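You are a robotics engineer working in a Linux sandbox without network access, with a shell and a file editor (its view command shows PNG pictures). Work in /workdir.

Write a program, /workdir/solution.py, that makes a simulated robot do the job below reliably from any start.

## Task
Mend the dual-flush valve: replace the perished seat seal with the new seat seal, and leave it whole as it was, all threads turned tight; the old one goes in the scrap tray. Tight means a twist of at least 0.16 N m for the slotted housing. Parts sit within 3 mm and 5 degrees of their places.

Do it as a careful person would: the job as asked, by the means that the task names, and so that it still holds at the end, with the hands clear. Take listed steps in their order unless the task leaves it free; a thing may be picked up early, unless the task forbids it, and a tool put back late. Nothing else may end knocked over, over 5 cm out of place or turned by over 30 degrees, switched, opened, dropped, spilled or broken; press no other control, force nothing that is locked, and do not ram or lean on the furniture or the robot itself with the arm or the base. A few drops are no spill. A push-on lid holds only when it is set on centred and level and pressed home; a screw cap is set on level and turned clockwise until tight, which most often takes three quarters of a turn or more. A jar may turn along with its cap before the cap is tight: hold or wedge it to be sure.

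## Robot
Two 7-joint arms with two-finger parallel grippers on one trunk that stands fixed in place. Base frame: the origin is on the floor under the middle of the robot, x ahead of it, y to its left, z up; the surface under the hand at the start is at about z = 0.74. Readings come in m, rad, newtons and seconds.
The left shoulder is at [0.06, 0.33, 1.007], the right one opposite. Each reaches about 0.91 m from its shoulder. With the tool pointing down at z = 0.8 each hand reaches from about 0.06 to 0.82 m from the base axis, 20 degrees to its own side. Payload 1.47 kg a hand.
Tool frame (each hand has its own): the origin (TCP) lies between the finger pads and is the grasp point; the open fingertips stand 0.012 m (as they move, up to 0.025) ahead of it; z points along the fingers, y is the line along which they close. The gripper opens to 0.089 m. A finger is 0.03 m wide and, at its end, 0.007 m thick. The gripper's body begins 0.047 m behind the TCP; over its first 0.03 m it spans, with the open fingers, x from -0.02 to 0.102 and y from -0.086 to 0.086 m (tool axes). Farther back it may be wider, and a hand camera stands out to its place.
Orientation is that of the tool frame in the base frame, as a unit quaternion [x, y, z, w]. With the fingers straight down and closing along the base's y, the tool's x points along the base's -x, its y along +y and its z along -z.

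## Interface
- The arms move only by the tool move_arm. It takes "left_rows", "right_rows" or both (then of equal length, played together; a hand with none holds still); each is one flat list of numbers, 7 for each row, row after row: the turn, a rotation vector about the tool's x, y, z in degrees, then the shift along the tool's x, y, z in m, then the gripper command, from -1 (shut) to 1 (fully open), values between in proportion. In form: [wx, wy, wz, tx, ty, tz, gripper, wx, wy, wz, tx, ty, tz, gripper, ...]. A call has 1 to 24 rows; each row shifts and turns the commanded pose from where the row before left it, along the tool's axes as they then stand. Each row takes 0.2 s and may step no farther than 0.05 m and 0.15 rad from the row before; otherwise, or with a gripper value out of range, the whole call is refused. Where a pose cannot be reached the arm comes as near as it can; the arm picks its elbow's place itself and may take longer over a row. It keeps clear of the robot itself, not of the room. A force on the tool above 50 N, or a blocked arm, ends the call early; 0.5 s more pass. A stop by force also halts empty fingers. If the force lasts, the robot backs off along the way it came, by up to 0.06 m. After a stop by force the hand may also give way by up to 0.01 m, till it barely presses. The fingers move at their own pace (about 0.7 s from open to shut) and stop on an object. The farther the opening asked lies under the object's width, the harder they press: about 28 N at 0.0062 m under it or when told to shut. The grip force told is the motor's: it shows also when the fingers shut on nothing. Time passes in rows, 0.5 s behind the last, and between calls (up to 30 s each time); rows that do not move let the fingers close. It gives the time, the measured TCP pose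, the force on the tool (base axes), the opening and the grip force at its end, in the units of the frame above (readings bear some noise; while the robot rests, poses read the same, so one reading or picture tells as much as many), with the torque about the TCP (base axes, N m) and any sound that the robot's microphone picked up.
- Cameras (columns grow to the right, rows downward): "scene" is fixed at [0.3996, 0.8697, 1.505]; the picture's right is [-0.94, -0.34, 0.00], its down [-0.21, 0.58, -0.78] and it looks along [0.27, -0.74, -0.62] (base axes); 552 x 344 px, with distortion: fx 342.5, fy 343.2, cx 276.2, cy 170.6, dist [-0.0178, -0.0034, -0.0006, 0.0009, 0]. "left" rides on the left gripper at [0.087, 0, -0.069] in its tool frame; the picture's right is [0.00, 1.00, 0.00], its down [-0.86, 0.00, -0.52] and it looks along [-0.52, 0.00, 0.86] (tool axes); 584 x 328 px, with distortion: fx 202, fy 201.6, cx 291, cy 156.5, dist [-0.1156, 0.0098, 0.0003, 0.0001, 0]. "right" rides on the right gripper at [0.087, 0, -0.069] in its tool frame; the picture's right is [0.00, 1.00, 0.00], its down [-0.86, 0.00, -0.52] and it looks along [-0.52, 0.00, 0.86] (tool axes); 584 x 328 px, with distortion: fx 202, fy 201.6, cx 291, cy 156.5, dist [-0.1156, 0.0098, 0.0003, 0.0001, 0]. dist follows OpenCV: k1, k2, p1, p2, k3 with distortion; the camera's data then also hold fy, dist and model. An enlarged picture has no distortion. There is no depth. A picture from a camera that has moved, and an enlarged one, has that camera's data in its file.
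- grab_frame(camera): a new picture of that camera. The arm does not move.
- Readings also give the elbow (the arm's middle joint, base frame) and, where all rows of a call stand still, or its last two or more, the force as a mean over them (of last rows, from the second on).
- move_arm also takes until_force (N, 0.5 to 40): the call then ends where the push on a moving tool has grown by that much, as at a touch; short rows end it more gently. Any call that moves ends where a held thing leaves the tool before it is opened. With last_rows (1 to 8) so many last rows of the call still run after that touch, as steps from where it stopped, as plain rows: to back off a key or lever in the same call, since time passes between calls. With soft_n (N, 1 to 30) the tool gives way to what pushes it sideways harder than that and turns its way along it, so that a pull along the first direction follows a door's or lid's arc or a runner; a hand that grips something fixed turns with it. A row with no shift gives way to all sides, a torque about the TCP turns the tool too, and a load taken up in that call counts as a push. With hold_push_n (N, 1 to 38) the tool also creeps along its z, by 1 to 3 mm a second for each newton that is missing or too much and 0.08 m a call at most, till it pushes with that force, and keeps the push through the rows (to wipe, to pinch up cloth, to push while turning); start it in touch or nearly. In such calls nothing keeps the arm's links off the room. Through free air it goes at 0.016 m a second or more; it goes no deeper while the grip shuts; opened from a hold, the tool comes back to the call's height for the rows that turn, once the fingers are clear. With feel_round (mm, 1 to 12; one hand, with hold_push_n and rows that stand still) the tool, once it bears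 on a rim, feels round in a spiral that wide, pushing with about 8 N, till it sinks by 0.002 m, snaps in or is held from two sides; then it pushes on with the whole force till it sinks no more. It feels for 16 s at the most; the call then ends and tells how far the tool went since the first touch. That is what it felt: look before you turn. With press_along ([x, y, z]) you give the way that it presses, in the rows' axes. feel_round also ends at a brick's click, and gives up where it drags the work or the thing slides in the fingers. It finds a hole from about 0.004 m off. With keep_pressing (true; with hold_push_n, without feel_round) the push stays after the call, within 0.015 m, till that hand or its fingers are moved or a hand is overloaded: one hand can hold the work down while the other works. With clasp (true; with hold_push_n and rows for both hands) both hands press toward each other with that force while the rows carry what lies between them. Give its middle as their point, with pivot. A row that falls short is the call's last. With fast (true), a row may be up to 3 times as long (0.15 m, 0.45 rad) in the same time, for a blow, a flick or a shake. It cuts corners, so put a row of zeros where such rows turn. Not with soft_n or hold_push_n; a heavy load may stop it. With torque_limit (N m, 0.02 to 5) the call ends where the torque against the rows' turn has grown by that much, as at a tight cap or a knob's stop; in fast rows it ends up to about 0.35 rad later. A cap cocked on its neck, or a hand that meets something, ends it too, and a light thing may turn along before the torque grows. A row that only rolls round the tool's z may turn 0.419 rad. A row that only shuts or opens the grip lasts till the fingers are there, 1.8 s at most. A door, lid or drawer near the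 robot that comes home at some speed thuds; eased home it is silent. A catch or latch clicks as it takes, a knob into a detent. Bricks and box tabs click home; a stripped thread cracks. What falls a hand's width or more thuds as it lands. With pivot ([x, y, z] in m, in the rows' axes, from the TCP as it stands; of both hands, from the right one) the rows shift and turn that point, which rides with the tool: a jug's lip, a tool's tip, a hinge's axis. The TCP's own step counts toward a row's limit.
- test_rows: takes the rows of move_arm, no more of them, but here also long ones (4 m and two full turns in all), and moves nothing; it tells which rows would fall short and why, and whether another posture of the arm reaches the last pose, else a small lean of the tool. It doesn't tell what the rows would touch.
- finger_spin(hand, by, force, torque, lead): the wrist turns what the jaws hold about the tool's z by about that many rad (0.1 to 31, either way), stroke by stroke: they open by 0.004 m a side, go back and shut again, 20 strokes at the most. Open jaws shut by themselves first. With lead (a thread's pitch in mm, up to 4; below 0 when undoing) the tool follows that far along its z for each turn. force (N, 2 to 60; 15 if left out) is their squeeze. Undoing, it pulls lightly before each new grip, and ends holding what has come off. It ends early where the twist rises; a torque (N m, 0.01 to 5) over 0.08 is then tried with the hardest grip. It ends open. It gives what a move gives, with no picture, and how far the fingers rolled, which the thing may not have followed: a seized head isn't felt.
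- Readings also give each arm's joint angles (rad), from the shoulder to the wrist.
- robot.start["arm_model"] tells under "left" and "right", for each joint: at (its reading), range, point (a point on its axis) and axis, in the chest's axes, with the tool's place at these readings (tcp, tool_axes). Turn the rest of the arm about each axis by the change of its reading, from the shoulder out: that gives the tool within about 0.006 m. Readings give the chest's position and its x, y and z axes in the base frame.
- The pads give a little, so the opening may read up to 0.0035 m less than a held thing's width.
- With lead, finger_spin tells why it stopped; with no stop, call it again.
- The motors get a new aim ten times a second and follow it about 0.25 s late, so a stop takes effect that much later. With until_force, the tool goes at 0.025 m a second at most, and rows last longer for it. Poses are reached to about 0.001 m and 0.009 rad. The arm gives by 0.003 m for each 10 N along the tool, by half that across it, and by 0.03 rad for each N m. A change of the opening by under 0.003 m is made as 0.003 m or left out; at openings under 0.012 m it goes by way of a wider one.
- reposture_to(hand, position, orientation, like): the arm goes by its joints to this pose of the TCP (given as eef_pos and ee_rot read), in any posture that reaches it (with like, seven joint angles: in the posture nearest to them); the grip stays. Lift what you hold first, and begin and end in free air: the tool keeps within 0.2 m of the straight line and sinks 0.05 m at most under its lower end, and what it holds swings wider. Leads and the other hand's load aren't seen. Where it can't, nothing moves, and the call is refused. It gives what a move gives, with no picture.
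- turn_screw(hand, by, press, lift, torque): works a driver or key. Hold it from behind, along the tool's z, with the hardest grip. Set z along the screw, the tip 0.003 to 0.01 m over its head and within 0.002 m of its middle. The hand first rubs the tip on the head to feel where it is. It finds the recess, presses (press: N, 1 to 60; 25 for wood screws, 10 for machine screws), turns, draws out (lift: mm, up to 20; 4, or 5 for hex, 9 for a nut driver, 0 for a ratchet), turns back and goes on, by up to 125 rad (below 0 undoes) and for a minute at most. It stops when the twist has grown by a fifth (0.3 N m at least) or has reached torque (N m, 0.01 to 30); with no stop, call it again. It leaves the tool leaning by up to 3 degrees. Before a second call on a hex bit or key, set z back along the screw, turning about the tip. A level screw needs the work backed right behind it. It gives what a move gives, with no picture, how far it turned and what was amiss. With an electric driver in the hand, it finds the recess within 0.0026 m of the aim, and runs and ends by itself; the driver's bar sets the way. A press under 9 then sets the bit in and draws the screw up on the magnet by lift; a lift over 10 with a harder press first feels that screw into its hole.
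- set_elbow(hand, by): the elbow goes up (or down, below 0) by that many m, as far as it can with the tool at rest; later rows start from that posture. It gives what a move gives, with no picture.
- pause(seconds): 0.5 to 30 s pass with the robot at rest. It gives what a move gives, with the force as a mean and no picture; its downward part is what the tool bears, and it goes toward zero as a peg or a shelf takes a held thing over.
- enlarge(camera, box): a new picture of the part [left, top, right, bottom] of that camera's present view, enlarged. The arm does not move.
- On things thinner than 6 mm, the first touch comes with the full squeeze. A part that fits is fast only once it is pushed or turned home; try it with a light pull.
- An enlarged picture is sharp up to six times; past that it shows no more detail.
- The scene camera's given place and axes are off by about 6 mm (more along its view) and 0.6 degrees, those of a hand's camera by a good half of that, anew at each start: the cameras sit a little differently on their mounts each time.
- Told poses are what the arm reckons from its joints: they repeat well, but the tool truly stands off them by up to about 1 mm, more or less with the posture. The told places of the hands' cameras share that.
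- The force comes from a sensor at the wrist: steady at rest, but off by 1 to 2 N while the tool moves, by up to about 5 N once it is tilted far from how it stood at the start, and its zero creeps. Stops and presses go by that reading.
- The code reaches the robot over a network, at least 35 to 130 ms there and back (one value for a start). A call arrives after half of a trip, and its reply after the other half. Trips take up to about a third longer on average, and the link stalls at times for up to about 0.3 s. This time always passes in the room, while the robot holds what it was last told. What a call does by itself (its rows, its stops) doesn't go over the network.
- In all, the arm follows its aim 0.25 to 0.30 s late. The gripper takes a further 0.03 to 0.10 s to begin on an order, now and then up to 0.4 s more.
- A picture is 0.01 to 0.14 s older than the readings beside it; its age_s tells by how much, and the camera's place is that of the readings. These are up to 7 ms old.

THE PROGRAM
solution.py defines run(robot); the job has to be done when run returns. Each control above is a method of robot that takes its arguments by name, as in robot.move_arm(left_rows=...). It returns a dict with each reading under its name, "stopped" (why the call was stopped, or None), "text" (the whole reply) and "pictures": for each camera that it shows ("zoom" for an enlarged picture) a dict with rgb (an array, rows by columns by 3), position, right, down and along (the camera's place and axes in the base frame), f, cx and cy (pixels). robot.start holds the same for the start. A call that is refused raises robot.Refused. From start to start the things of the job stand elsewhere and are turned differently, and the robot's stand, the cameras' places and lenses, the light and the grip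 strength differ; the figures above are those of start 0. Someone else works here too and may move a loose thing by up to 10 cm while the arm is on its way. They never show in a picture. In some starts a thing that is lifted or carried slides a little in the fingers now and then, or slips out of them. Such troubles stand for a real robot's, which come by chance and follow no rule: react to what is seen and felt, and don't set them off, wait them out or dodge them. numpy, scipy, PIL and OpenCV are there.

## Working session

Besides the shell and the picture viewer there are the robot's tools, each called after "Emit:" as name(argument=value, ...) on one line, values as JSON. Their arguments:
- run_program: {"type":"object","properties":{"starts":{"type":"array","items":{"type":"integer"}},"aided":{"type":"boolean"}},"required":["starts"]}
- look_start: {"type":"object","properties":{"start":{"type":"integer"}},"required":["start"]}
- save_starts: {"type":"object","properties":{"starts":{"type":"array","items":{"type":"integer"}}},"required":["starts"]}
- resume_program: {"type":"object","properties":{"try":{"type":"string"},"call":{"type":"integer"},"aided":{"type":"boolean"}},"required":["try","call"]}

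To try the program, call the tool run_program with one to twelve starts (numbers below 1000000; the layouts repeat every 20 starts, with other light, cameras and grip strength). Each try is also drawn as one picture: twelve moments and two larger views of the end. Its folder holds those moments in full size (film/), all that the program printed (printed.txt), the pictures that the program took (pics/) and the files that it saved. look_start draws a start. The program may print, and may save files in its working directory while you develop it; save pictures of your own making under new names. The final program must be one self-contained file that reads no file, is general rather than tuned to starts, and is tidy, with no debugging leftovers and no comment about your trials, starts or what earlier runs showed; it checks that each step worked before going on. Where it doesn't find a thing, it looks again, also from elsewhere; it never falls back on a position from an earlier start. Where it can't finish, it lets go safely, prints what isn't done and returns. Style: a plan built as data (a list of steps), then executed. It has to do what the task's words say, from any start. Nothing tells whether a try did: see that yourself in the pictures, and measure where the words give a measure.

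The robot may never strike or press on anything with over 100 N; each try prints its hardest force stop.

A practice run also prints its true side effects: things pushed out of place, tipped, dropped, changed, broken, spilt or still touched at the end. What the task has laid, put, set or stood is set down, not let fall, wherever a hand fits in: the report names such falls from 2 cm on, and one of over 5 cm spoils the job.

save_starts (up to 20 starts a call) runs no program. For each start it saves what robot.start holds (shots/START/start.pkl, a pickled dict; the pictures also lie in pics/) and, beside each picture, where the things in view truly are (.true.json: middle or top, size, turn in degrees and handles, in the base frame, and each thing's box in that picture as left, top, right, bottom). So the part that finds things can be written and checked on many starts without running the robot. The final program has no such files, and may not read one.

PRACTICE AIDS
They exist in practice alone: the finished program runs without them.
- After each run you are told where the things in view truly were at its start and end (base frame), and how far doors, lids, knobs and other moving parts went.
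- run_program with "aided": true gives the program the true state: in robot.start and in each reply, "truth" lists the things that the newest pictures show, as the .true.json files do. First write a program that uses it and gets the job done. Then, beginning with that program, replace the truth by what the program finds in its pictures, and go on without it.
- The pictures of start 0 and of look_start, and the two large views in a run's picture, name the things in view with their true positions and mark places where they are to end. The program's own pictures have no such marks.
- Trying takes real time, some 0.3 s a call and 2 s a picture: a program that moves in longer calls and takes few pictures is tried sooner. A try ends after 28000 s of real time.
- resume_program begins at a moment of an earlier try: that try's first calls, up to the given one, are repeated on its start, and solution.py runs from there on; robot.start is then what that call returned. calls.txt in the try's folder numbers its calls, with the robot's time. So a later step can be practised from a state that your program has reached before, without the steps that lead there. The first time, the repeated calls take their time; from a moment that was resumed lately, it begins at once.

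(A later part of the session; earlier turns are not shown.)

```bash
cd /workdir; sed -n 1,360p dev/p2.py
```

```text
# ---------------------------------------------------------------- the arms

FULL_GAP = 0.0888
PAD = 0.015             # half a finger's width
LEAN = 42               # degrees: the gripper's body clears the tube, and its camera the table
SWING = 16              # degrees by which a hand heads outward, away from its wrist's stop
SWINGS = (16, 8, 26, 36, 46, 58, 72, 0, -12, -25)
SWIFT, FAST, BRISK, SLOW = 0.0499, 0.04, 0.005, 0.0025      # m a row
EASY_POSTURE = [1.2, -0.5, -0.45, 1.7, -0.25, 1.9, -2.4]


class Mishap(Exception):
    """Something went wrong that another try may put right."""


def fingertips(gap):
    """How far the fingertips stand ahead of the TCP at this opening."""
    return float(np.interp(gap, [0.022, 0.036, 0.046, 0.058, 0.07, FULL_GAP],
                           [0.025, 0.0246, 0.0236, 0.0217, 0.019, 0.0123]))


def hand_balls(gap):
    """Balls (x, y, z, radius) in the tool's axes that cover the fingers, the gripper's body and its camera."""
    tip, y = fingertips(gap), gap / 2
    half = np.array([[-0.01, y + 0.004, tip - 0.005, 0.006], [0.01, y + 0.004, tip - 0.005, 0.006],
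                     [-0.009, y + 0.007, tip - 0.025, 0.008], [0.009, y + 0.007, tip - 0.025, 0.008],
                     [0.0, y + 0.012, -0.03, 0.016], [0.0, 0.055, -0.07, 0.026],
                     [0.087, 0.015, -0.076, 0.016], [0.087, 0.04, -0.076, 0.016],
                     [0.045, 0.015, -0.09, 0.02], [0.0, 0.015, -0.1, 0.036], [0.0, 0.0, -0.17, 0.048]])
    return np.concatenate([half, half * [1, -1, 1, 1]])


def pinch_place(part, base, axes):
    """Where the TCP is when the fingers' lowest corner is on the part's axis at its pinch height."""
    return base + part.pinch * UP - axes @ [PAD, 0, fingertips(part.width)]


class Arm:
    """One arm with its gripper and camera. Moves are reckoned from where it last reported to be."""

    def __init__(self, robot, side):
        self.robot, self.side, self.reading = robot, side, robot.start
        self.outward = 1 if side == "left" else -1
        chest_axes = np.array(robot.start["chest axes"])
        self.shoulder = robot.start["chest position"] + robot.start["arm_model"][side]["point"][0] @ chest_axes
        self.opening = FULL_GAP
        self.frame = robot.start["pictures"][side]
        told = View(self.frame)
        self.mount = self.axes.T @ (told.eye - self.position), self.axes.T @ told.axes

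    def read(self, name):
        return np.array(self.reading[f"{self.side}_{name}"])

    @property
    def position(self):
        return self.read("eef_pos")

    @property
    def axes(self):
        return Rotation.from_quat(self.read("ee_rot")).as_matrix()

    @property
    def ahead(self):
        return level_axes(self.axes)[:, 0]

    @property
    def gap(self):
        return float(self.read("finger_gap"))

    @property
    def pressing(self):
        return self.read("gripper_force") > 0.45

    def facing(self, point, lean, swing=SWING):
        x, y, _ = point - self.shoulder
        return tool_axes(math.degrees(math.atan2(y, x)) + self.outward * swing, lean)

    def rows(self, stops, pace, turn_pace=0.13):
        rows, position, axes = [], self.position, self.axes
        for goal, goal_axes in stops:
            turn = Rotation.from_matrix(axes.T @ goal_axes).as_rotvec()
            count = max(1, math.ceil(max(np.linalg.norm(goal - position) / pace, np.linalg.norm(turn) / turn_pace)))
            for _ in range(count):
                rows.append([*np.degrees(turn / count), *((goal - position) @ axes / count)])
                axes = axes @ spin(turn / count)
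            position = goal
        return rows

    def packed(self, rows):
        grip = min(1.0, 2 * self.opening / FULL_GAP - 1)
        return {f"{self.side}_rows": [float(number) for row in rows for number in (*row, grip)]}

    def reaches(self, *stops):
        return "every row is in reach" in self.robot.test_rows(**self.packed(self.rows(stops, 1.0, 1.5)))["text"]

    def play(self, rows, **limit):
        """Run the rows; True if a limit ended them, or a report of a loss while the fingers still press on rubber."""
        for first in range(0, len(rows), 24):
            self.reading = self.robot.move_arm(**self.packed(rows[first:first + 24]), **limit)
            why = self.reading["stopped"]
            if why and limit and ("as was asked" in why or "torque" in why):
                return True
            if why and "left the tool" in why and self.opening and self.pressing:
                return True
            if why or "out of reach" in self.reading["text"]:
                raise Mishap(why or "a pose was out of reach")
        return False

    def move(self, *stops, pace=FAST):
        if self.play(self.rows(stops, pace)):
            self.play(self.rows(stops[-1:], pace))

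    def shift(self, step, pace=FAST):
        self.move((self.position + step, self.axes), pace=pace)

    def feel(self, step, force, pace=BRISK):
        """Shift until done or until something pushes back with this force; True if something did."""
        return self.play(self.rows([(self.position + step, self.axes)], pace), until_force=force)

    def creep(self, goal, force=6, pace=BRISK):
        """Go to a place close to things, along a way that should be free."""
        for _ in range(2):
            if not self.feel(goal - self.position, force, pace):
                return
        raise Mishap("something is in the hand's way")

    def roll(self, degrees, pace=20, lead=0.0, **limit):
        """Turn about the tool's z, advancing by lead for each turn; True if the limit ended it."""
        count = math.ceil(abs(degrees) / pace)
        return self.play([[0, 0, degrees / count, 0, 0, lead * degrees / count / 360]] * count if count else [], **limit)

    def set_opening(self, opening):
        self.opening = opening
        self.play([[0.0] * 6])

    def reposture(self, position, axes):
        try:
            self.reading = self.robot.reposture_to(hand=self.side, position=position.tolist(), like=EASY_POSTURE,
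                                                   orientation=Rotation.from_matrix(axes).as_quat().tolist())
        except self.robot.Refused as refusal:
            raise Mishap(f"no posture to be had: {refusal}") from refusal

    def view(self, picture):
        eye, axes = self.mount
        return View(picture, self.position + self.axes @ eye, self.axes @ axes)

    def look(self, at=None, radius=None):
        """A whole picture, or an enlarged one of a ball of this radius round a point."""
        if at is not None:
            whole = self.view(self.frame)
            half = whole.size / whole.size[1] * whole.focal[0] * radius / max((at - whole.eye) @ whole.axes[:, 2], 0.05)
            if half[1] < 0.45 * whole.size[1]:
                middle = np.clip(whole.project(at), half, whole.size - half)
                box = [int(round(edge)) for edge in (*(middle - half), *(middle + half))]
                return self.view(self.robot.enlarge(camera=self.side, box=box)["pictures"]["zoom"])
        return self.view(self.robot.grab_frame(camera=self.side)["pictures"][self.side])

    def calibrate(self):
        """Learn how the camera truly sits from where it sees its own open fingers; True if it did."""
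        self.set_opening(FULL_GAP)
        eye, axes = self.mount
        picture = self.look(self.position + self.axes @ [0, 0, -0.003], 0.04).picture
        view, fingers = View(picture, eye, axes), OpenFingers()
        shifts = lattice((-0.0105, 0.0105, 0.0015), (-0.0105, 0.0105, 0.0015), (-0.015, 0.015, 0.0025)) @ axes.T
        guess = match(view, fingers, None, shifts, slack=0.001)
        found = fit(view, fingers, guess, [0.005] * 3, [0.35] * 3, Fix(np.zeros(3)))
        if found.quality > 0.7:
            self.mount = found.axes.T @ (eye - found.base), found.axes.T @ axes
        return found.quality > 0.7


# ---------------------------------------------------------------- the job

@dataclass(frozen=True)
class Post:
    """An upright cylinder that stands for something to keep clear of."""
    place: np.ndarray
    radius: float
    top: float
    bears: bool = False     # things may lie on it


def clearance(balls, posts):
    """The least distance between any of the balls (x, y, z, radius) and any of the posts."""
    gaps = [np.maximum(apart(balls, np.append(post.place, 0)) - post.radius, balls[..., 2] - post.top) - balls[..., 3]
            for post in posts]
    return np.min(gaps, axis=(0, -1))


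def placed_balls(gap, position, axes):
    balls = hand_balls(gap)
    return np.column_stack([position + balls[:, :3] @ axes.T, balls[:, 3]])


class Job:
    """What is known about the bench, and the actions that the plan is made of."""

    def __init__(self, robot):
        self.robot = robot
        self.arms = [Arm(robot, side) for side in ("left", "right")]
        self.arm = self.main = self.arms[0]
        self.calibrated = set()
        self.table = TABLE
        self.tube = self.tray = self.board = self.bench_view = None
        self.on_tube = {part: part.seat for part in (CAP, COLLAR, HOUSING, RING, FLOAT, DISC, OLD_SEAL)}
        self.lying = {}         # parts off the valve: where each was last seen
        self.held = self.hold = None    # the part in the hand, and its place in the tool's axes
        self.wound = 0.0        # degrees by which the wrist is rolled over the housing

    # -------- getting about

    def safe_height(self):
        """The TCP's height at which the hand and what it holds pass over everything."""
        return self.table + TUBE_HEIGHT + 0.066 + (max(self.held.pinch, 0.0) if self.held else 0.0)

    def rise(self):
        if self.arm.position[2] < self.safe_height() - 0.005:
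            self.arm.move((at_height(self.arm.position, self.safe_height()), self.arm.axes))

    def above(self, position):
        return at_height(position, max(position[2], self.safe_height()))

    def travel(self, position, axes):
        """Go over everything to a place above this one."""
        self.rise()
        if not self.arm.reaches((self.above(position), axes)):
            self.untwist(position, axes)
        self.arm.move((self.above(position), axes))

    def untwist(self, position, axes):
        """Go by the joints to well above a place, in the arm's easiest posture."""
        height = self.safe_height() + 0.06
        self.arm.move((at_height(self.arm.position, height), self.arm.axes))
        self.arm.reposture(at_height(position, height), axes)

    def descend(self, position):
        """Go straight down, gently from the height of the tallest loose part on."""
        gentle = position[2] + min(0.13, max(0.02, self.table + 0.17 - position[2]))
        gentle = max(gentle, self.safe_height() - 0.13) if self.held else gentle
        if self.arm.position[2] > gentle:
            self.arm.move((at_height(position, gentle), self.arm.axes))
        self.arm.creep(position, 8)

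    def rest(self, arm):
        """Put an arm away at its own side."""
        position = at_height(arm.shoulder + [0.3, 0.1 * arm.outward, 0], self.table + 0.43)
        axes = arm.facing(position, 0, 25)
        if arm.position[2] < position[2] - 0.08:
            arm.move((at_height(arm.position, max(arm.position[2], self.safe_height())), arm.axes))
        if arm.read("joint angles")[6] < 0 and arm.reaches((position, axes)):
            arm.move((position, axes))
        else:
            arm.reposture(position, axes)

    def use(self, arm):
        """Work with this arm from now on."""
        if arm is not self.arm:
            self.rest(self.arm)
            self.arm = arm
        for step in ([0, 0, 0], [-0.04, 0.05, 0], [0.08, 0.0, 0.0]):
            if arm not in self.calibrated:
                arm.shift(np.array(step) * [1, -arm.outward, 1])
                if arm.calibrate():
                    self.calibrated.add(arm)
        if arm not in self.calibrated:
            raise Mishap("the camera can't make out its own fingers")

    def use_best_for(self, point):
        """Take the other arm only where the main one reaches badly and it reaches both this and the valve."""
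        def strain(arm):
            return max(apart(arm.shoulder, point), apart(arm.shoulder, self.tube), 1.22 - apart(arm.shoulder, point))
        self.use(self.main if strain(self.main) < 0.84 else min(self.arms, key=strain))

    def overlook(self, point, radius=None):
        """Look down on a point from the safe height."""
        arm = self.arm
        out = unit((point - arm.shoulder) * [1, 1, 0])
        distance = apart(point, arm.shoulder)
        position = self.above(arm.shoulder * [1, 1, 0] + out * np.clip(distance - 0.1, 0.38, 0.62))
        slope = math.degrees(math.atan2(position[2] + 0.04 - point[2], (point - position) @ out + 0.1))
        self.travel(position, arm.facing(point, np.clip(76 - slope, 0, LEAN), 10))
        return arm.look(point if radius else None, radius)

    def lookouts(self, around):
        """Points to look down on, one after the other, until the whole bench has been seen."""
        points = lattice((0.4, 0.66, 0.26), (-0.5, 0.5, 0.25), (self.table, self.table, 1))
        for point in sorted(points, key=lambda point: apart(point, around)):
            arm = self.arm
            if not self.held and apart(point, arm.shoulder) > 0.9:
                self.use(min(self.arms, key=lambda arm: apart(point, arm.shoulder)))
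            yield self.overlook(point)

    # -------- keeping clear

    def posts(self, but=None):
        posts = [Post(self.tube, 0.114, self.table + 0.013, True), Post(self.tube, 0.06, self.table + 0.073),
                 Post(self.tube, 0.03 if HOUSING in self.on_tube else 0.012, self.tube[2]),
                 Post(self.tray, 0.092, self.table + 0.036, True), Post(self.board, 0.083, self.table + 0.025, True)]
        return posts + [Post(fix.base, part.shape.radius, fix.base[2] + part.shape.height)
                        for part, fix in self.lying.items() if part is not but]

    def approach(self, part, base, lean=LEAN):
        """The tool's axes with which the hand has room, and the arm reach, to pinch a part that stands here."""
        posts = [post for post in self.posts(part) if not (post.bears and apart(post.place, base) < post.radius)]
        options = []
        for order, swing in enumerate(SWINGS):
            axes = self.arm.facing(base, lean, swing)
            position = pinch_place(part, base, axes)
            room = clearance(placed_balls(part.opening, position, axes), posts)
            if room > 0.002:
                options.append((0.001 * order - min(room, 0.02), position, axes))
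        self.rise()
        for _ in range(2):
            for _, position, axes in sorted(options, key=lambda option: option[0]):
                if self.arm.reaches((self.above(position), axes), (position, axes)):
                    return axes
            if options:
                self.untwist(self.arm.position, self.arm.axes)
        raise Mishap(f"the hand can't get at the place of the {part.name}")

    def free_spot(self, part):
        """A bare place on the table near the valve that is in the way of nothing."""
        arm, posts = self.arm, self.posts(part)
        spots = at_height(self.tube, self.table) + lattice((-0.32, -0.08, 0.02), (-0.46, 0.46, 0.02), (0, 0, 1))
        spots = spots[np.abs(apart(spots, arm.shoulder) - 0.6) < 0.14]
        rim = self.bench_view.project(spots[:, None] + lattice((-0.06, 0.06, 0.02), (-0.04, 0.04, 0.02), (0, 0, 1)))
        bare = np.mean(sample(self.bench_view.tint("table"), rim) * self.bench_view.shows(rim), -1)
        visits = [(other, fix.base, 0.0) for other, fix in self.lying.items() if other is not part]
        visits += [(OLD_SEAL, self.tray, 0.0)] + [(OLD_SEAL, self.tube + OLD_SEAL.seat * UP, back) for back in (0, 0.06)]
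        hands = []
        for other, base, back in visits:
            axes = arm.facing(base, LEAN)
            hands.append(placed_balls(other.opening, pinch_place(other, base, axes) - back * level_axes(axes)[:, 0], axes))

        def cost(spot):
            axes = arm.facing(spot, LEAN)
            rooms = (clearance(placed_balls(part.opening, pinch_place(part, spot, axes), axes), posts),
                     clearance(np.concatenate(hands), [Post(spot, part.shape.radius, spot[2] + part.shape.height)]),
                     min(apart(spot, post.place) - post.radius for post in posts) - part.shape.radius - 0.035)
            wanted = 0.08 if part is HOUSING else 0.04
            return apart(spot, self.tube) + sum(4 * max(0, wanted - room) + 40 * max(0, 0.015 - room) for room in rooms)

        if not np.any(bare > 0.85):
            raise Mishap("no bare place on the table is to be seen")
        return min(spots[bare > 0.85], key=cost)

    # -------- finding things

    def bench_grid(self, z, around=None, radius=0.14, step=0.003):
        if around is None:
            return lattice((0.15, 0.95, 0.004), (-0.85, 0.85, 0.004), (z, z, 1))
        return at_height(around, z) + lattice((-radius, radius, step), (-radius, radius, step), (0, 0, 1))

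    def spot_valve(self, view):
        """The tube's top, from a blue cap with a yellow collar under it; None if the view has none."""
        tops = self.bench_grid(self.table + TUBE_HEIGHT)
        collars = tops + (COLLAR.seat + 0.01) * UP + COLLAR.shape.radius * unit((view.eye - tops) * [1, 1, 0])
        yellow = cv2.dilate(view.tint(COLLAR.colour), np.ones((5, 5)))
```

```bash
cd /workdir; sed -n 361,720p dev/p2.py; cat dev/wrap.py
```

```text
        tops = tops[sample(yellow, view.project(collars)) > 0.5]
        found = len(tops) and match(view, CAP.shape, CAP.colour, tops + CAP.seat * UP, slack=0.004)
        return found.base - CAP.seat * UP if found and found.quality > 0.55 else None

    def spot_tray(self, view, around=None):
        """The middle of the scrap tray; None if the view doesn't show it whole."""
        found = match(view, TRAY, "red", self.bench_grid(self.table, around, 0.16, 0.006), slack=0.02)
        points = self.bench_grid(self.table + TRAY.height / 2, found.base, 0.13, 0.002)
        red = (sample(view.tint("red"), view.project(points)) > 0.5).astype(np.uint8).reshape(131, 131)
        count, labels = cv2.connectedComponents(cv2.morphologyEx(red, cv2.MORPH_CLOSE, np.ones((3, 3))))
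        if found.quality < 0.6 or count < 2:
            return None
        tray = points[labels.ravel() == 1 + np.bincount(labels.ravel())[1:].argmax(), :2]
        middle, sides, _ = cv2.minAreaRect((tray * 1000).astype(np.float32))
        return np.array([middle[0] / 1000, middle[1] / 1000, self.table]) if 105 < min(sides) < 175 else None

    def spot_part(self, view, part, around=None):
        """Where a part stands on the bench, roughly; None if the view doesn't show it."""
        level = self.table + (PEDESTAL if part is NEW_SEAL else 0.0)
        grid = self.bench_grid(level, around)
        if self.tube is not None:
            grid = grid[apart(grid, self.tube) > 0.045]
        found = match(view, RING_FACE if part is RING else part.shape, part.colour, grid, slack=0.003)
        return found if found.quality > 0.55 else None

    def first_seen(self, spot, views, what):
        for view in views:
            found = spot(view)
            if found is not None:
                return found
        raise Mishap(f"the {what} is nowhere to be seen")

    def views_from(self, first_views, around):
        yield from first_views
        yield from self.lookouts(around)

    def find_tray(self):
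        def views():
            yield self.overlook(self.tray)
            yield from self.lookouts(self.tray)
        self.tray = self.first_seen(self.spot_tray, views(), "scrap tray")

    def find_lying(self, part):
        """Look for a part round where it was last seen, then all over the bench."""
        last = self.lying[part].base
        self.use_best_for(last)
        self.arm.opening = FULL_GAP
        found = self.spot_part(self.overlook(last, 0.14), part, last)
        self.lying[part] = found or self.first_seen(lambda view: self.spot_part(view, part), self.lookouts(last), part.name)

    def measure(self, part, near):
        """Where exactly a part stands that is close before the hand; None if it isn't there."""
        view = self.arm.look(near + part.shape.height / 2 * UP, 0.022 + 0.6 * part.shape.height + 0.006)
        frame, shape = level_axes(self.arm.axes), RING_FACE if part is RING else part.shape
        grid = near + lattice((-0.016, 0.016, 0.002), (-0.016, 0.016, 0.002), (0, 0, 1)) @ frame.T
        guess = match(view, shape, part.colour, grid, frame)
        found = best_fit(view, Shape(shape.drums), guess, [0.006, 0.005, 0.003])
        return found if guess.quality > 0.35 and found.quality > 0.5 else None

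    def measure_on_tube(self, part, reach=0.008):
        """Where a part sits on the tube, seen from the hand's place before it; None if it isn't there."""
        seat, frame = self.tube + part.seat * UP, level_axes(self.arm.axes)
        view = self.arm.look(seat + (part.shape.height + reach) / 2 * UP, 0.03 + (part.shape.height + reach) / 2)
        grid = seat + lattice((0, 0, 1), (-0.002, 0.002, 0.001), (-0.003, reach, 0.001)) @ frame.T
        guess = match(view, part.shape, None if part.colour == "grey" else part.colour, grid, frame, 0.0015)
        found = best_fit(view, part.shape, guess, [0.001, 0.0015, 0.003], [3, 3, 0], Fix(at_height(seat, guess.base[2]), frame))
        return found if guess.quality > 0.4 and found.quality > 0.5 else None

    def gauge(self):
        """Measure how the held part sits in the fingers; gives the picture."""
        arm, part = self.arm, self.held
        expected = Fix(arm.position + arm.axes @ self.hold.base, level_axes(arm.axes))
        view = arm.look(expected.base + (part.shape.height / 2 - 0.008) * UP, 0.028 + 0.45 * part.shape.height)
        shape = Squashed(part.shape, min(arm.gap / part.width, 1.0)) if part.rubber else part.shape
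        grid = expected.base + lattice((0, 0, 1), (0, 0, 1), (-0.016, 0.008, 0.0005))
        guess = match(view, shape, None if part.colour == "grey" else part.colour, grid, expected.axes, 0.0012)
        found = best_fit(view, shape, guess, [0.001 if part.rubber else 0.003, 0.0004, 0.006], [0.5, 5, 0], expected)
        if guess.quality < 0.25 or found.quality < 0.35 or not self.holding():
            raise Mishap(f"the {part.name} isn't seen in the fingers")
        self.hold = Fix(arm.axes.T @ (found.base - arm.position), arm.axes.T @ found.axes, found.quality)
        return view

    # -------- taking and leaving parts

    def holding(self):
        return self.arm.pressing if self.held.rubber else abs(self.arm.gap - self.held.width) < 0.0025

    def close_on(self, part, base):
        arm = self.arm
        self.held = part
        self.hold = Fix(arm.axes.T @ (base - arm.position) * [1, 0, 1], arm.axes.T @ level_axes(arm.axes))
        arm.set_opening(part.grip)
        if not self.holding():
            self.let_go()
            raise Mishap(f"the fingers missed the {part.name}")
        self.on_tube.pop(part, None)
        self.lying.pop(part, None)

    def let_go(self, opening=None):
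        self.arm.set_opening(opening or self.held.opening)
        self.held = None

    def held_base(self):
        return self.arm.position + self.arm.axes @ self.hold.base

    def stand_before_valve(self, part, level):
        """Bring the open hand to a little before where it would pinch a part on the tube."""
        arm = self.arm
        axes = arm.facing(self.tube, LEAN)
        position = pinch_place(part, self.tube + level * UP, axes)
        before = position - 0.06 * level_axes(axes)[:, 0]
        arm.opening = part.opening
        if apart(arm.position, before) > 0.01 or np.trace(axes.T @ arm.axes) < 2.99:
            self.travel(before, axes)
        self.descend(before)
        return position

    def pull_off(self, part):
        """Pinch a part on the tube and lift it over the tube's top."""
        arm, level = self.arm, self.on_tube[part]
        arm.creep(self.stand_before_valve(part, level))
        del self.on_tube[part]
        self.lying[part] = Fix(at_height(self.tube, self.table))
        self.close_on(part, self.tube + level * UP)
        if arm.feel(0.014 * UP, 25 if part is CAP else 14, 0.004):
            self.let_go()
            self.on_tube[part] = level
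            arm.shift(-0.06 * arm.ahead, 0.015)
            if part is HOUSING:
                self.unscrew(120)
            raise Mishap(f"the {part.name} doesn't come off")
        if part.rubber:     # it goes soft as it leaves the tube, and would drop back if that took long
            arm.shift(0.249 * UP, SWIFT)
        else:
            arm.shift((self.tube[2] + 0.018 - self.held_base()[2]) * UP, 0.012)
        self.gauge()
        if self.held_base()[2] < self.tube[2] + 0.008:
            arm.shift(0.012 * UP, 0.012)

    def pick_up(self, part):
        """Pinch a part that stands on the bench and lift it."""
        for _ in range(4):
            self.find_lying(part)
            near = self.lying[part].base
            self.use_best_for(near)
            axes = self.approach(part, near)
            self.arm.opening = part.opening
            waiting = pinch_place(part, near, axes) + self.standoff(part, axes)
            self.travel(waiting, axes)
            self.descend(waiting)
            found = self.measure(part, near)
            if found:
                break
        else:
            raise Mishap(f"the {part.name} isn't where it seemed to be")
        arm, self.lying[part] = self.arm, found
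        position = pinch_place(part, found.base, axes)
        position[2] = max(position[2], pinch_place(part, at_height(found.base, self.table + 0.001 - part.pinch), axes)[2])
        arm.creep(position + 0.004 * UP if part is HOUSING else at_height(position, arm.position[2]))
        arm.creep(position + 0.005 * UP, 4)
        if arm.feel(position - arm.position, 3, SLOW):
            arm.shift(0.001 * UP)
        self.close_on(part, found.base)
        arm.shift((0.049 if part.rubber else 0.03) * UP, SWIFT if part.rubber else 0.006)
        self.gauge()

    @staticmethod
    def standoff(part, axes):
        """From where the hand pinches a part to where its camera sees the part whole."""
        return level_axes(axes) @ ([-0.055, 0, 0.01] if part is HOUSING else [0, 0, 0.035 + part.shape.height / 4])

    def take(self, part):
        if self.held is part:
            return
        if part in self.lying and apart(self.lying[part].base, self.tube) < 0.045:
            self.use(self.main)
            self.stand_before_valve(part, part.seat)
            found = self.measure_on_tube(part, 0.02)
            if found:
                self.on_tube[part] = found.base[2] - self.tube[2]
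                del self.lying[part]
        if part in self.on_tube:
            self.pull_off(part)
        else:
            self.pick_up(part)

    def lower_onto(self, base, axes):
        """Carry the held part to a place and bring it down until it rests there."""
        arm = self.arm
        position = base - axes @ self.hold.base
        self.travel(position, axes)
        self.descend(position + 0.014 * UP)
        for _ in range(3):
            arm.feel((position[2] - 0.005 - arm.position[2]) * UP, 2.5, SLOW)
            if arm.position[2] < position[2] + 0.005:
                return
        raise Mishap(f"something is under the {self.held.name}")

    def set_down(self):
        """Stand the held part on a free spot of the table."""
        arm, part = self.arm, self.held
        spot = self.free_spot(part)
        axes = self.approach(part, spot)
        self.lower_onto(spot, axes)
        self.lying[part] = Fix(at_height(self.held_base(), self.table))
        self.let_go()
        arm.creep(arm.position + self.standoff(part, axes))
        found = self.measure(part, self.lying[part].base)
        if not found:
            raise Mishap(f"the {part.name} doesn't stand where it was set down")
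        self.lying[part] = found

    def slip_on(self):
        """Lower the held part over the tube to its seat and leave it there."""
        arm, part = self.arm, self.held
        axes = arm.facing(self.tube, LEAN)
        over = self.tube + 0.014 * UP - axes @ self.hold.base
        self.travel(over, axes)
        arm.creep(over)
        view, tube = self.gauge(), Fix(self.tube, level_axes(axes))
        if part is not HOUSING:
            grid = self.tube + lattice((0, 0, 1), (-0.003, 0.003, 0.001), (-0.003, 0.003, 0.001)) @ tube.axes.T
            seen = fit(view, TUBE, match(view, TUBE, None, grid, tube.axes, 0.001), [0.001, 0.002, 0.002], prior=tube)
            tube = seen if seen.quality > 0.7 else tube
        for _ in range(2):
            arm.creep(arm.position + tube.base + 0.004 * UP - self.held_base(), pace=SLOW)
        self.slide_down(tube.base[2] + part.seat)
        self.on_tube[part] = part.seat
        self.let_go()
        arm.shift(0.003 * UP)
        arm.shift(-0.06 * arm.ahead, 0.015)

    def slide_down(self, seat):
        """Lower the held part to this height, giving way to whatever pushes it sideways."""
        arm, part = self.arm, self.held
        unloaded, stalls = arm.read("contact_force"), 0
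        snug = seat + (0.009 if part is CAP else 0.003)
        while arm.feel((snug - self.held_base()[2]) * UP, 5, 0.003) and self.held_base()[2] > snug:
            push = (arm.read("contact_force") - unloaded) * [1, 1, 0]
            stalls += 1
            if stalls > 8:
                raise Mishap(f"the {part.name} catches on its way down")
            arm.shift(0.0007 * push / max(np.linalg.norm(push), 0.5) + 0.0005 * UP)
        press, beyond = (18, 0.008) if part is CAP else (3, 0.002) if part.rubber else (5, 0.004)
        arm.feel((seat - beyond - self.held_base()[2]) * UP, press, 0.002)

    # -------- the thread

    def straddle(self):
        """Put the open fingers round the housing from above; gives the height at which the palm meets the tube."""
        self.use(self.main)
        arm = self.arm
        axes = arm.facing(self.tube, 0)
        ahead, entry = level_axes(axes)[:, 0], self.tube - 0.037 * UP
        arm.opening, self.wound = 0.079, 0.0
        if apart(arm.position, entry - 0.07 * ahead) > 0.03:
            self.travel(entry - 0.07 * ahead, arm.facing(self.tube, 30))
        arm.move((entry - 0.07 * ahead + 0.013 * UP, arm.facing(self.tube, 20)), (entry - 0.05 * ahead, axes))
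        arm.creep(entry, 8)
        arm.opening = 0.072
        for _ in range(3):
            touched = arm.feel((self.tube[2] - 0.053 - arm.position[2]) * UP, 2.5, 0.002)
            if abs(arm.position[2] - (self.tube[2] - 0.046)) < 0.0035 and touched:
                return arm.position[2]
        raise Mishap("the palm doesn't find the tube's top")

    def wind(self, goal, pace=20, lead=0.0, **limit):
        """Roll the wrist to this angle (degrees, clockwise from above); True if the limit ended it."""
        before, turn = self.arm.axes, goal - self.wound
        try:
            return self.arm.roll(turn, pace, lead, **limit)
        finally:
            rolled = math.degrees(math.atan2(self.arm.axes[:, 0] @ before[:, 1], self.arm.axes[:, 0] @ before[:, 0]))
            self.wound += turn / 2 + (rolled - turn / 2 + 180) % 360 - 180

    def grip_housing(self, angle, height):
        arm = self.arm
        arm.shift((height - arm.position[2]) * UP)
        self.wind(angle)
        arm.shift(at_height(self.tube, height) - arm.position)
        arm.set_opening(0.0)
        if abs(arm.gap - HOUSING.width) > 0.003:
            raise Mishap("the fingers missed the housing")

    def unstraddle(self):
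        arm = self.arm
        arm.set_opening(0.079)
        arm.shift((self.tube[2] - 0.037 - arm.position[2]) * UP)
        self.wind(0.0)
        back = arm.position - 0.07 * arm.ahead
        arm.move((back, arm.axes), (back - 0.01 * arm.ahead + 0.02 * UP, arm.facing(self.tube, LEAN)), pace=0.015)

    def stroke_ends(self):
        """The wrist angles between which it turns the housing: anticlockwise end first."""
        return (-STROKE, 0.0) if self.main.outward > 0 else (0.0, STROKE)

    # -------- the plan's actions

    def survey(self):
        start = [View(self.robot.start["pictures"][camera]) for camera in ("left", "right", "scene")]
        for arm in self.arms:
            self.rest(arm)
        middle = np.array([0.6, 0.0, self.table])
        tube = self.first_seen(self.spot_valve, self.views_from(start, middle), "valve")
        self.main = min(self.arms, key=lambda arm: apart(arm.shoulder, tube))
        self.use(self.main)
        self.bench_view = self.overlook(at_height(tube, self.table) - [0.17, 0, 0])
        views = [self.bench_view, *start]
        self.tray = self.first_seen(self.spot_tray, self.views_from(views, tube), "scrap tray")
        seal = self.first_seen(lambda view: self.spot_part(view, NEW_SEAL), self.views_from(views, tube), NEW_SEAL.name)
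        self.lying[NEW_SEAL], self.board = seal, seal.base
        self.use(self.main)
        axes = self.arm.facing(tube, LEAN)
        frame = level_axes(axes)
        for back, up, doubt in ((0.09, 0.075, 0.024), (0.045, 0.015, 0.006)):
            position = pinch_place(CAP, tube + CAP.seat * UP, axes) + frame @ [-back, 0, up]
            if up > 0.05:
                self.travel(position, axes)
            self.arm.move((position, axes), pace=0.02)
            view = self.arm.look(tube - 0.02 * UP, 0.04 + doubt)
            grid = tube + CAP.seat * UP + lattice(*[(-doubt, doubt, doubt / 8)] * 3) @ frame.T
            cap = match(view, CAP.shape, CAP.colour, grid, frame, 0.0015 + doubt / 24)
            found = best_fit(view, VALVE_HEAD, Fix(cap.base - CAP.seat * UP, frame), [0.02] * 3)
            if cap.quality < 0.6 or found.quality < 0.7:
                raise Mishap("the valve's head isn't where it seemed to be")
            tube = found.base
        self.tube, self.table = tube, tube[2] - TUBE_HEIGHT

    def park(self, part):
        """Take a part off the valve and stand it on the table."""
        self.take(part)
        self.set_down()

    def unscrew(self, degrees=THREAD_TURN):
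        palm = self.straddle()
        low, high = self.stroke_ends()
        for done in np.arange(0, degrees, STROKE):
            self.grip_housing(high, palm + 0.002)
            self.wind(high - 25, 4, THREAD_PITCH)
            self.wind(max(low, high - (degrees - done)), lead=THREAD_PITCH)
            self.arm.set_opening(0.072)
        self.unstraddle()

    def scrap(self, part):
        """Lay a part in the scrap tray."""
        self.use_best_for(self.tray)
        self.take(part)
        arm = self.arm
        self.find_tray()
        axes = self.approach(part, self.tray + 0.004 * UP, 32)
        self.lower_onto(self.tray + 0.006 * UP, axes)
        self.lying[part] = Fix(self.tray + 0.004 * UP)
        self.let_go(part.width + 0.008)
        arm.creep(arm.position + 0.04 * UP)
        self.check_scrapped(part)

    def check_scrapped(self, part):
        self.use_best_for(self.tray)
        self.arm.opening = FULL_GAP
        self.find_tray()


# ---- development wrapper
import pickle, traceback, time as _time
_LOG=[]; _CALLS=[]; _T={}; _S=dict(t=0,job=None,step='')
def _mm(v): return np.round(np.asarray(v)*1e3,1).tolist()
class _Spy:
    def __init__(s,r): s.r=r; s.start=r.start; s.Refused=r.Refused; s.note(r.start)
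    def note(s,rep):
        _S['seen']={t['name'] for t in rep.get('truth',[])}
        for t in rep.get('truth',[]): _T[t['name']]=t
    def __getattr__(s,n):
        f=getattr(s.r,n)
        def g(**k):
            rep=f(**k)
            if rep.get('pictures'): s.note(rep)
            if 't' in rep: _S['t']=rep['t']
            ex=[l for l in rep['text'].split('\n') if not l.startswith(('t:','left_','right_','chest','left joints','right joints','stopped in')) and 'stops so far' not in l] if n in('move_arm','reposture_to') else []
            if n=='reposture_to' or (n=='test_rows' and 'every row is in reach' not in rep['text']): ex=[n,rep['text'][:150] if n=='test_rows' else '']
            if rep.get('stopped') and 'as was asked' not in rep['stopped']: ex.append(rep['stopped'][:200])
            if ex: print(f"   ! t={_S['t']}",ex)
            _CALLS.append((n,_S['step'],{a:b for a,b in k.items() if 'rows' not in a},{a:b for a,b in rep.items() if a not in('pictures','truth')}))
            for c,p in (rep.get('pictures') or {}).items():
                j=_S['job']; a=j.arm
                _LOG.append(dict(step=_S['step'],t=_S['t'],pic=p,truth={t['name']:t for t in rep.get('truth',[])},pose=(a.position,a.axes),mount=a.mount,gap=a.gap,call=len(_CALLS),tag=traceback.extract_stack()[-3].name))
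            return rep
        return g
def _true(part):
    t=_T.get(part.name)
    if t is None or 'centre' not in t: return None,None
    return np.array(t['centre'])-part.shape.height/2*UP,t
def _rep(tag,job,part,fix):
    B,t=_true(part); F=level_axes(job.arm.axes)
    if fix is None: print(f"  {tag} {part.name[:9]} t={_S['t']} NONE true={t and (t['centre'],t['tilt'])} seen={part.name in _S['seen']}"); return
    if _LOG: _LOG[-1].setdefault('fix',[]).append((part.name,fix.base,fix.axes,fix.quality))
    print(f"  {tag} {part.name[:9]} t={_S['t']} q={fix.quality:.2f} tilt={fix.tilt:.1f}"+(f" err={_mm(F.T@(fix.base-B))} T={t['tilt']} yaw={t['yaw']}" if B is not None else f" at={_mm(fix.base)}"))
def _hook(name,after):
    f=getattr(Job,name)
    def g(job,*a,**k):
        r=f(job,*a,**k); after(job,r,*a); return r
    setattr(Job,name,g)
_hook('measure',lambda j,r,p,*a:_rep('near',j,p,r))
_hook('measure_on_tube',lambda j,r,p,*a:(_rep('seat',j,p,r),r and print('     level',_mm(r.base[2]-j.tube[2]-p.seat))))
_hook('spot_part',lambda j,r,v,p,*a:_rep('spot',j,p,r))
def _g(j,r):
    a=j.arm; F=level_axes(a.axes); _rep('hand',j,j.held,Fix(j.held_base(),a.axes@j.hold.axes,j.hold.quality))
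    print('     slide',_mm(F.T@(a.position-pinch_place(j.held,j.held_base(),a.axes))*-1),'gap',a.gap,'gf',a.read('gripper_force'))
_hook('gauge',_g)
_hook('spot_tray',lambda j,r,*a:print('  tray',r is not None and 'scrap' in _T and _mm((r-_T['scrap']['top'])[:2])))
_hook('free_spot',lambda j,r,*a:print('  spot at',np.round(r[:2]-j.tube[:2],2)))
_hook('slide_down',lambda j,r,seat:print('  down',_mm(j.held_base()[2]-seat),j.arm.read('contact_force'),'stops',sum(1 for c in _CALLS[-25:] if c[1]==_S['step'] and c[3].get('stopped'))))
_hook('straddle',lambda j,r:print('  palm',_mm(r-j.tube[2]),j.arm.read('joint angles').round(2).tolist()))
_un=Job.unstraddle
def _u(j): print('  unstraddle wound',round(j.wound,1),'T',j.arm.read('ft_torque'),'grips',sum(1 for c in _CALLS if c[1]==_S['step'] and 'torque_limit' in c[2])); _un(j)
Job.unstraddle=_u
_rg=Job.regain
def _r(j):
    part=j.held; a=j.arm
    if part:
        at=j.held_base(); j.robot.grab_frame(camera='scene'); j.robot.pause(seconds=2); j.robot.grab_frame(camera='scene'); t=_T.get(part.name)
        print('  LOSS',part.name,'t',_S['t'],'hand at',np.round(at-at_height(j.tube,j.table),3),'now',t and (np.round(np.array(t['centre'])-at_height(j.tube,j.table),3),t['tilt']),part.name in _S['seen'])
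    _rg(j)
Job.regain=_r
_STATES=[]; _PARTS={p.name:p for p in (CAP,COLLAR,HOUSING,RING,FLOAT,DISC,OLD_SEAL,NEW_SEAL)}
def _enc(v,job):
    if isinstance(v,Part): return ('@part',v.name)
    if isinstance(v,Arm): return ('@arm',v.side)
    if isinstance(v,Fix): return ('@fix',v.base,v.axes,v.quality)
    if isinstance(v,View): return ('@view',v.picture,v.eye,v.axes)
    if isinstance(v,dict): return ('@dict',[(_enc(a,job),_enc(b,job)) for a,b in v.items()])
    if isinstance(v,(set,list)): return ('@'+type(v).__name__,[_enc(a,job) for a in v])
    return v
def _dec(v,arms):
    if not(isinstance(v,tuple) and v and isinstance(v[0],str) and v[0][0]=='@'): return v
    k=v[0][1:]
    if k=='part': return _PARTS[v[1]]
    if k=='arm': return arms[v[1]]
    if k=='fix': return Fix(*v[1:])
    if k=='view': return View(*v[1:])
    if k=='dict': return {_dec(a,arms):_dec(b,arms) for a,b in v[1]}
    return dict(set=set,list=list)[k](_dec(a,arms) for a in v[1])
def _save(job,title):
    _STATES.append(dict(title=title,call=len(_CALLS),job={k:_enc(v,job) for k,v in job.__dict__.items() if k!='robot'},arms={a.side:{k:v for k,v in a.__dict__.items() if k not in('robot','reading')} for a in job.arms}))
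if '_RESUME' in globals():
    import base64,zlib
    _R=pickle.loads(zlib.decompress(base64.b64decode(_RESUME))); PLAN=PLAN[[s[0] for s in PLAN].index(_R['title']):]
    def _init(job,robot):
        arms={}
        for s,d in _R['arms'].items(): a=arms[s]=Arm.__new__(Arm); a.__dict__.update(d,robot=robot,reading=_R['reading'])
        job.__dict__.update(globals().get('_EXTRA',{})); job.__dict__.update({k:_dec(v,arms) for k,v in _R['job'].items()},robot=robot)
    Job.__init__=_init
_attempt=attempt
def attempt(job,title,action,*parts):
    _save(job,title); _STATES[-1]['reading']={k:v for k,v in job.arm.reading.items() if k not in('pictures','truth')}
    _S['job']=job; _S['step']=title; print(f"# {title} t={_S['t']} call={len(_CALLS)}")
    r=_attempt(job,title,action,*parts)
    if action.__name__=='survey' and r and 'top cap' in _T: print('  tube err',_mm(level_axes(job.arm.axes).T@(job.tube-[*_T['top cap']['centre'][:2],0.979])),job.arm.side)
    return r
_run=run
def run(robot):
    import io,contextlib
    spy=_Spy(robot); buf=io.StringIO()
    try:
        with contextlib.redirect_stdout(buf):
            try: _run(spy)
            except Exception: print(traceback.format_exc())
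    finally:
        open('dev.txt','w').write(buf.getvalue()); pickle.dump(_LOG,open('log.pkl','wb')); pickle.dump(_CALLS,open('calls.pkl','wb')); pickle.dump(_STATES,open('states.pkl','wb'))
        L=buf.getvalue().split('\n'); print('\n'.join([l[:170] for l in L if l.startswith(('Trouble','Not done','The valve')) or 'Error' in l][-8:]))
```

```bash
cd /workdir; sed -n 712,840p dev/p2.py; cat dev/x6.py; cat dev/off.py
```

```text
        self.lying[part] = Fix(self.tray + 0.004 * UP)
        self.let_go(part.width + 0.008)
        arm.creep(arm.position + 0.04 * UP)
        self.check_scrapped(part)

    def check_scrapped(self, part):
        self.use_best_for(self.tray)
        self.arm.opening = FULL_GAP
        self.find_tray()
        found = self.spot_part(self.arm.look(self.tray, 0.1), part, self.tray)
        if not found or apart(found.base, self.tray) > 0.06:
            raise Mishap(f"the {part.name} isn't seen in the scrap tray")

    def refit(self, part):
        """Put a part on the valve and see that it sits in its place."""
        self.take(part)
        self.slip_on()
        if part is not HOUSING:
            self.check_seated(part)

    def check_seated(self, part):
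        found = self.measure_on_tube(part)
        if not found:
            del self.on_tube[part]
            self.lying[part] = Fix(at_height(self.tube, self.table))
            raise Mishap(f"the {part.name} isn't seen on the valve")
        level = found.base[2] - self.tube[2]
        if level > part.seat + 0.0025 or found.tilt > 6:
            self.on_tube[part] = max(level, part.seat)
            raise Mishap(f"the {part.name} isn't down on its seat")

    def tighten(self):
        arm = self.main
        palm = self.straddle()
        low, high = self.stroke_ends()
        for _ in range(6):
            self.grip_housing(low, palm + 0.004)
            unloaded = arm.read("ft_torque")[2]
            if self.wind(high, 12, THREAD_PITCH, torque_limit=0.1):
                for _ in range(16):
                    if abs(arm.read("ft_torque")[2] - unloaded) > TIGHT:
                        self.unstraddle()
                        return
                    self.wind(self.wound + 2.5)
            arm.set_opening(0.072)
        self.unstraddle()
        raise Mishap("the housing doesn't come tight")

    def stand_clear(self):
        self.rise()
        self.rest(self.arm)

    def regain(self):
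        """After a mishap: end with the hand empty and up in the clear, having set down what it still held."""
        arm = self.arm
        if self.held:
            arm.play([[0.0] * 6] * 2)
        if self.held and not self.holding():
            self.lying[self.held] = Fix(at_height(self.held_base(), self.table))
            self.let_go()
            arm.feel(0.03 * UP, 15)
        elif self.held:
            arm.feel(0.02 * UP, 15)
            self.rise()
            self.gauge()
            self.set_down()
        elif self.tube is not None and apart(arm.position, self.tube) < 0.02 and arm.axes[2, 2] < -0.99:
            self.unstraddle()
        else:
            arm.feel(0.03 * UP, 15)
        self.rise()


# ---------------------------------------------------------------- the plan

TRIES = 5
PLAN = [
    ("find the valve, the new seal and the scrap tray", Job.survey),
    ("take off the top cap", Job.park, CAP),
    ("take off the stop collar", Job.park, COLLAR),
    ("unscrew the housing", Job.unscrew),
    ("take off the housing", Job.park, HOUSING),
    ("take off the ballast ring", Job.park, RING),
    ("take off the float", Job.park, FLOAT),
    ("take off the lift disc", Job.park, DISC),
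    ("lay the perished seal in the scrap tray", Job.scrap, OLD_SEAL),
    ("fit the new seal", Job.refit, NEW_SEAL),
    ("fit the lift disc", Job.refit, DISC),
    ("fit the float", Job.refit, FLOAT),
    ("fit the ballast ring", Job.refit, RING),
    ("fit the housing", Job.refit, HOUSING),
    ("screw the housing tight", Job.tighten),
    ("fit the stop collar", Job.refit, COLLAR),
    ("press on the top cap", Job.refit, CAP),
    ("take the hands clear", Job.stand_clear),
]


def attempt(job, title, action, *parts):
    """Carry out a step, trying again after a mishap; True if it was done."""
    for _ in range(TRIES):
        try:
            action(job, *parts)
            return True
        except (Mishap, job.robot.Refused) as mishap:
            print(f"Trouble while trying to {title}: {mishap}")
        for _ in range(TRIES):
            try:
                job.regain()
                break
            except (Mishap, job.robot.Refused) as mishap:
                print(f"Trouble while getting clear: {mishap}")
    return False


def run(robot):
    job = Job(robot)
    for number, step in enumerate(PLAN):
        if not attempt(job, *step):
            attempt(job, *PLAN[-1])
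            print("Not done: " + "; ".join(title for title, *_ in PLAN[number:-1]))
            return
    print("The valve is mended.")

def experiment(job):
    arm=job.arm; part=NEW_SEAL; robot=job.robot
    job.find_lying(part); near=job.lying[part].base; job.use_best_for(near); arm=job.arm
    axes=job.approach(part,near); arm.opening=part.opening
    waiting=pinch_place(part,near,axes)+job.standoff(part,axes); job.travel(waiting,axes); job.descend(waiting)
    V=[('A',0.0435,0.039,False,-0.0055),('B',0.037,0.0499,False,-0.0055),('C',0.033,0.0499,False,-0.0055),('D',0.033,0.08,True,-0.0055),('E',0.037,0.0499,False,-0.007),('F',0.033,0.0499,False,-0.007),('G',0.030,0.0499,False,-0.006),('H',0.037,0.08,True,-0.0065)]
    k=int(abs(robot.start['left_eef_pos'][0])*1e4+abs(robot.start['right_eef_pos'][1])*1e4)
    def tr():
        robot.grab_frame(camera=arm.side); B,t=_true(part); return B,t,_T.get('new seal board')
    B0,t0,b0=tr()
    for rep in range(16):
        name,sq,step,fast,pinch=V[(k+rep)%len(V)]
        found=job.measure(part,near)
        if not found or _true(part)[1]['tilt']>3: print('X lost',_true(part)); return
        near=found.base
        pos=pinch_place(part,found.base,axes)+(pinch-part.pinch)*UP
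        arm.creep(at_height(pos,arm.position[2])); arm.creep(pos+0.005*UP,4)
        if arm.feel(pos-arm.position,3,SLOW): arm.shift(0.001*UP)
        B1,t1,b1=tr(); p1=arm.position
        arm.set_opening(sq); g0=arm.gap; f0=float(arm.read('gripper_force')); B2,t2,b2=tr()
        rows=[[0,0,0,*(step*UP@arm.axes)]]
        arm.reading=robot.move_arm(**arm.packed(rows),fast=fast); al=bool(arm.reading['stopped']); heard=[l for l in arm.reading['text'].split('\n') if 'heard' in l]
        B3,t3,b3=tr(); dz=arm.position[2]-p1[2]
        d=_mm(level_axes(axes).T@((B3-B1)-(arm.position-p1)))
        print('X',name,'first' if rep==0 else '','cornerz',_mm(p1[2]+(axes@[PAD,0,fingertips(0.048)])[2]-B1[2]),'closed',g0,f0,'tilt',t2['tilt'],'up',_mm(dz),'slide',d,'tilt',t3['tilt'],'gap',arm.gap,float(arm.read('gripper_force')),'alarm' if al else '',heard,'board',_mm(np.array(b3['centre'])-b1['centre']),b3['tilt'])
        home=B0+np.array(b3['centre'])-b0['centre']; home[2]=0.756
        if B3[2]>0.766:
            p=arm.position+home-B3
            for _ in range(2):
                try: arm.move((p+0.010*UP,axes)); arm.feel(-0.012*UP,3,0.003); break
                except Mishap: pass
        arm.opening=part.opening
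        for _ in range(2):
            try: arm.set_opening(part.opening); arm.move((pinch_place(part,home,axes)+job.standoff(part,axes),axes)); break
            except Mishap: pass
        near=home
PLAN=[PLAN[0],('experiment',experiment)]; TRIES=1
import sys,pickle,json; sys.path.insert(0,'/workdir/dev')
from p1 import *
from PIL import Image
PARTS={'cap':CAP,'collar':COLLAR,'housing':HOUSING,'ring':RING,'float':FLOAT,'disc':DISC,'old':OLD_SEAL,'new':NEW_SEAL}
def load(r): return pickle.load(open(f'/workdir/runs/{r}/log.pkl','rb'))
def draw(view,items,scale=1,gamma=0.7,text=''):
    im=(255*np.clip(view.rgb/255.,0,1)**gamma).astype(np.uint8); im=cv2.resize(im,None,fx=scale,fy=scale,interpolation=cv2.INTER_CUBIC)
    for sh,f in items:
        P,T,N,seen=sh.edges(f.base,f.axes,view.eye)
        for (u,v),s in zip((view.project(P)+0.5)*scale-0.5,seen):
            if s and abs(u)<5000 and abs(v)<5000: cv2.circle(im,(int(u*16),int(v*16)),18,(255,0,255),-1,cv2.LINE_AA,4)
    cv2.putText(im,text,(5,18),0,0.5,(255,255,0),1,cv2.LINE_AA)
    return im
def sheet(ims,cols,out):
    H=max(i.shape[0] for i in ims); W=max(i.shape[1] for i in ims)
    ims=[np.pad(i,((0,H-i.shape[0]),(0,W-i.shape[1]),(0,0))) for i in ims]
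    while len(ims)%cols: ims.append(np.zeros_like(ims[0]))
    Image.fromarray(np.vstack([np.hstack(ims[i:i+cols]) for i in range(0,len(ims),cols)])).save(out)
def calib(pic,p,R):
    t=View(pic); eye,axes=R.T@(t.eye-p),R.T@t.axes; v=View(pic,eye,axes)
    sh=lattice((-0.009,0.009,0.0015),(-0.009,0.009,0.0015),(-0.012,0.012,0.003))@axes.T
    g=match(v,OpenFingers(),None,sh,slack=0.0012)
    f=fit(v,OpenFingers(),g,[0.005]*3,[0.35]*3,Fix(np.zeros(3)))
    return f.axes.T@(eye-f.base),f.axes.T@axes,g,f,v,eye,axes
```

```bash
cd /workdir; ls runs | tail -5; ls runs/029* | head -30; ls shots | head -30; cat dev/lm.py dev/calls.py
```

```text
029_start31
029_start32
029_start33
029_start34
029_start35
runs/029_start24:
calls.pkl
calls.txt
dev.txt
film
film.png
log.pkl
pics
printed.txt
solution.py
states.pkl

runs/029_start25:
calls.pkl
calls.txt
dev.txt
film
film.png
log.pkl
pics
printed.txt
solution.py
states.pkl

runs/029_start26:
calls.pkl
calls.txt
dev.txt
film
film.png
0
1
10
11
12
13
14
15
16
17
18
19
2
3
4
5
6
7
8
9
import sys; sys.path.insert(0,'/workdir/dev')
from off import *
L=load(sys.argv[1]); t0,t1=float(sys.argv[2]),float(sys.argv[3]); tags=sys.argv[4].split(',') if len(sys.argv)>4 and sys.argv[4] else None
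BY={p.name:p for p in PARTS.values()}
ims=[]
for e in L:
    if not t0<=e['t']<=t1 or (tags and e['tag'] not in tags): continue
    p,R=e['pose']; eye,ax=e['mount']; v=View(e['pic'],p+R@eye,R@ax)
    items=[(BY[n].shape,Fix(b,a)) for n,b,a,q in e.get('fix',[])]
    im=draw(v,items,1,0.8,f"{e['t']} {e['tag']} "+' '.join(f"{f[3]:.2f}" for f in e.get('fix',[])))
    ims.append(cv2.resize(im,(584,328),interpolation=cv2.INTER_AREA))
print(len(ims)); sheet(ims[:15],3 if len(ims)>4 else 2,'/workdir/m.png')
import pickle,sys,numpy as np
C=pickle.load(open(f'/workdir/runs/{sys.argv[1]}/calls.pkl','rb')); t0,t1=float(sys.argv[2]),float(sys.argv[3]); t=0
side=sys.argv[4] if len(sys.argv)>4 else 'left'
for i,(n,step,k,r) in enumerate(C):
    t=r.get('t',t)
    if t0<=t<=t1 and n!='test_rows':
        g=lambda x:r.get(side+'_'+x)
        print(i+1,n[:7],t,{a:b for a,b in k.items() if a in('until_force','torque_limit','soft_n','hold_push_n')},g('eef_pos'),'F',g('contact_force'),'Tz',g('ft_torque') and g('ft_torque')[2],'gap',g('finger_gap'),'gf',g('gripper_force'),(r.get('stopped') or '')[:70], 'H:'+str(r['heard']) if 'heard' in r else '')
```

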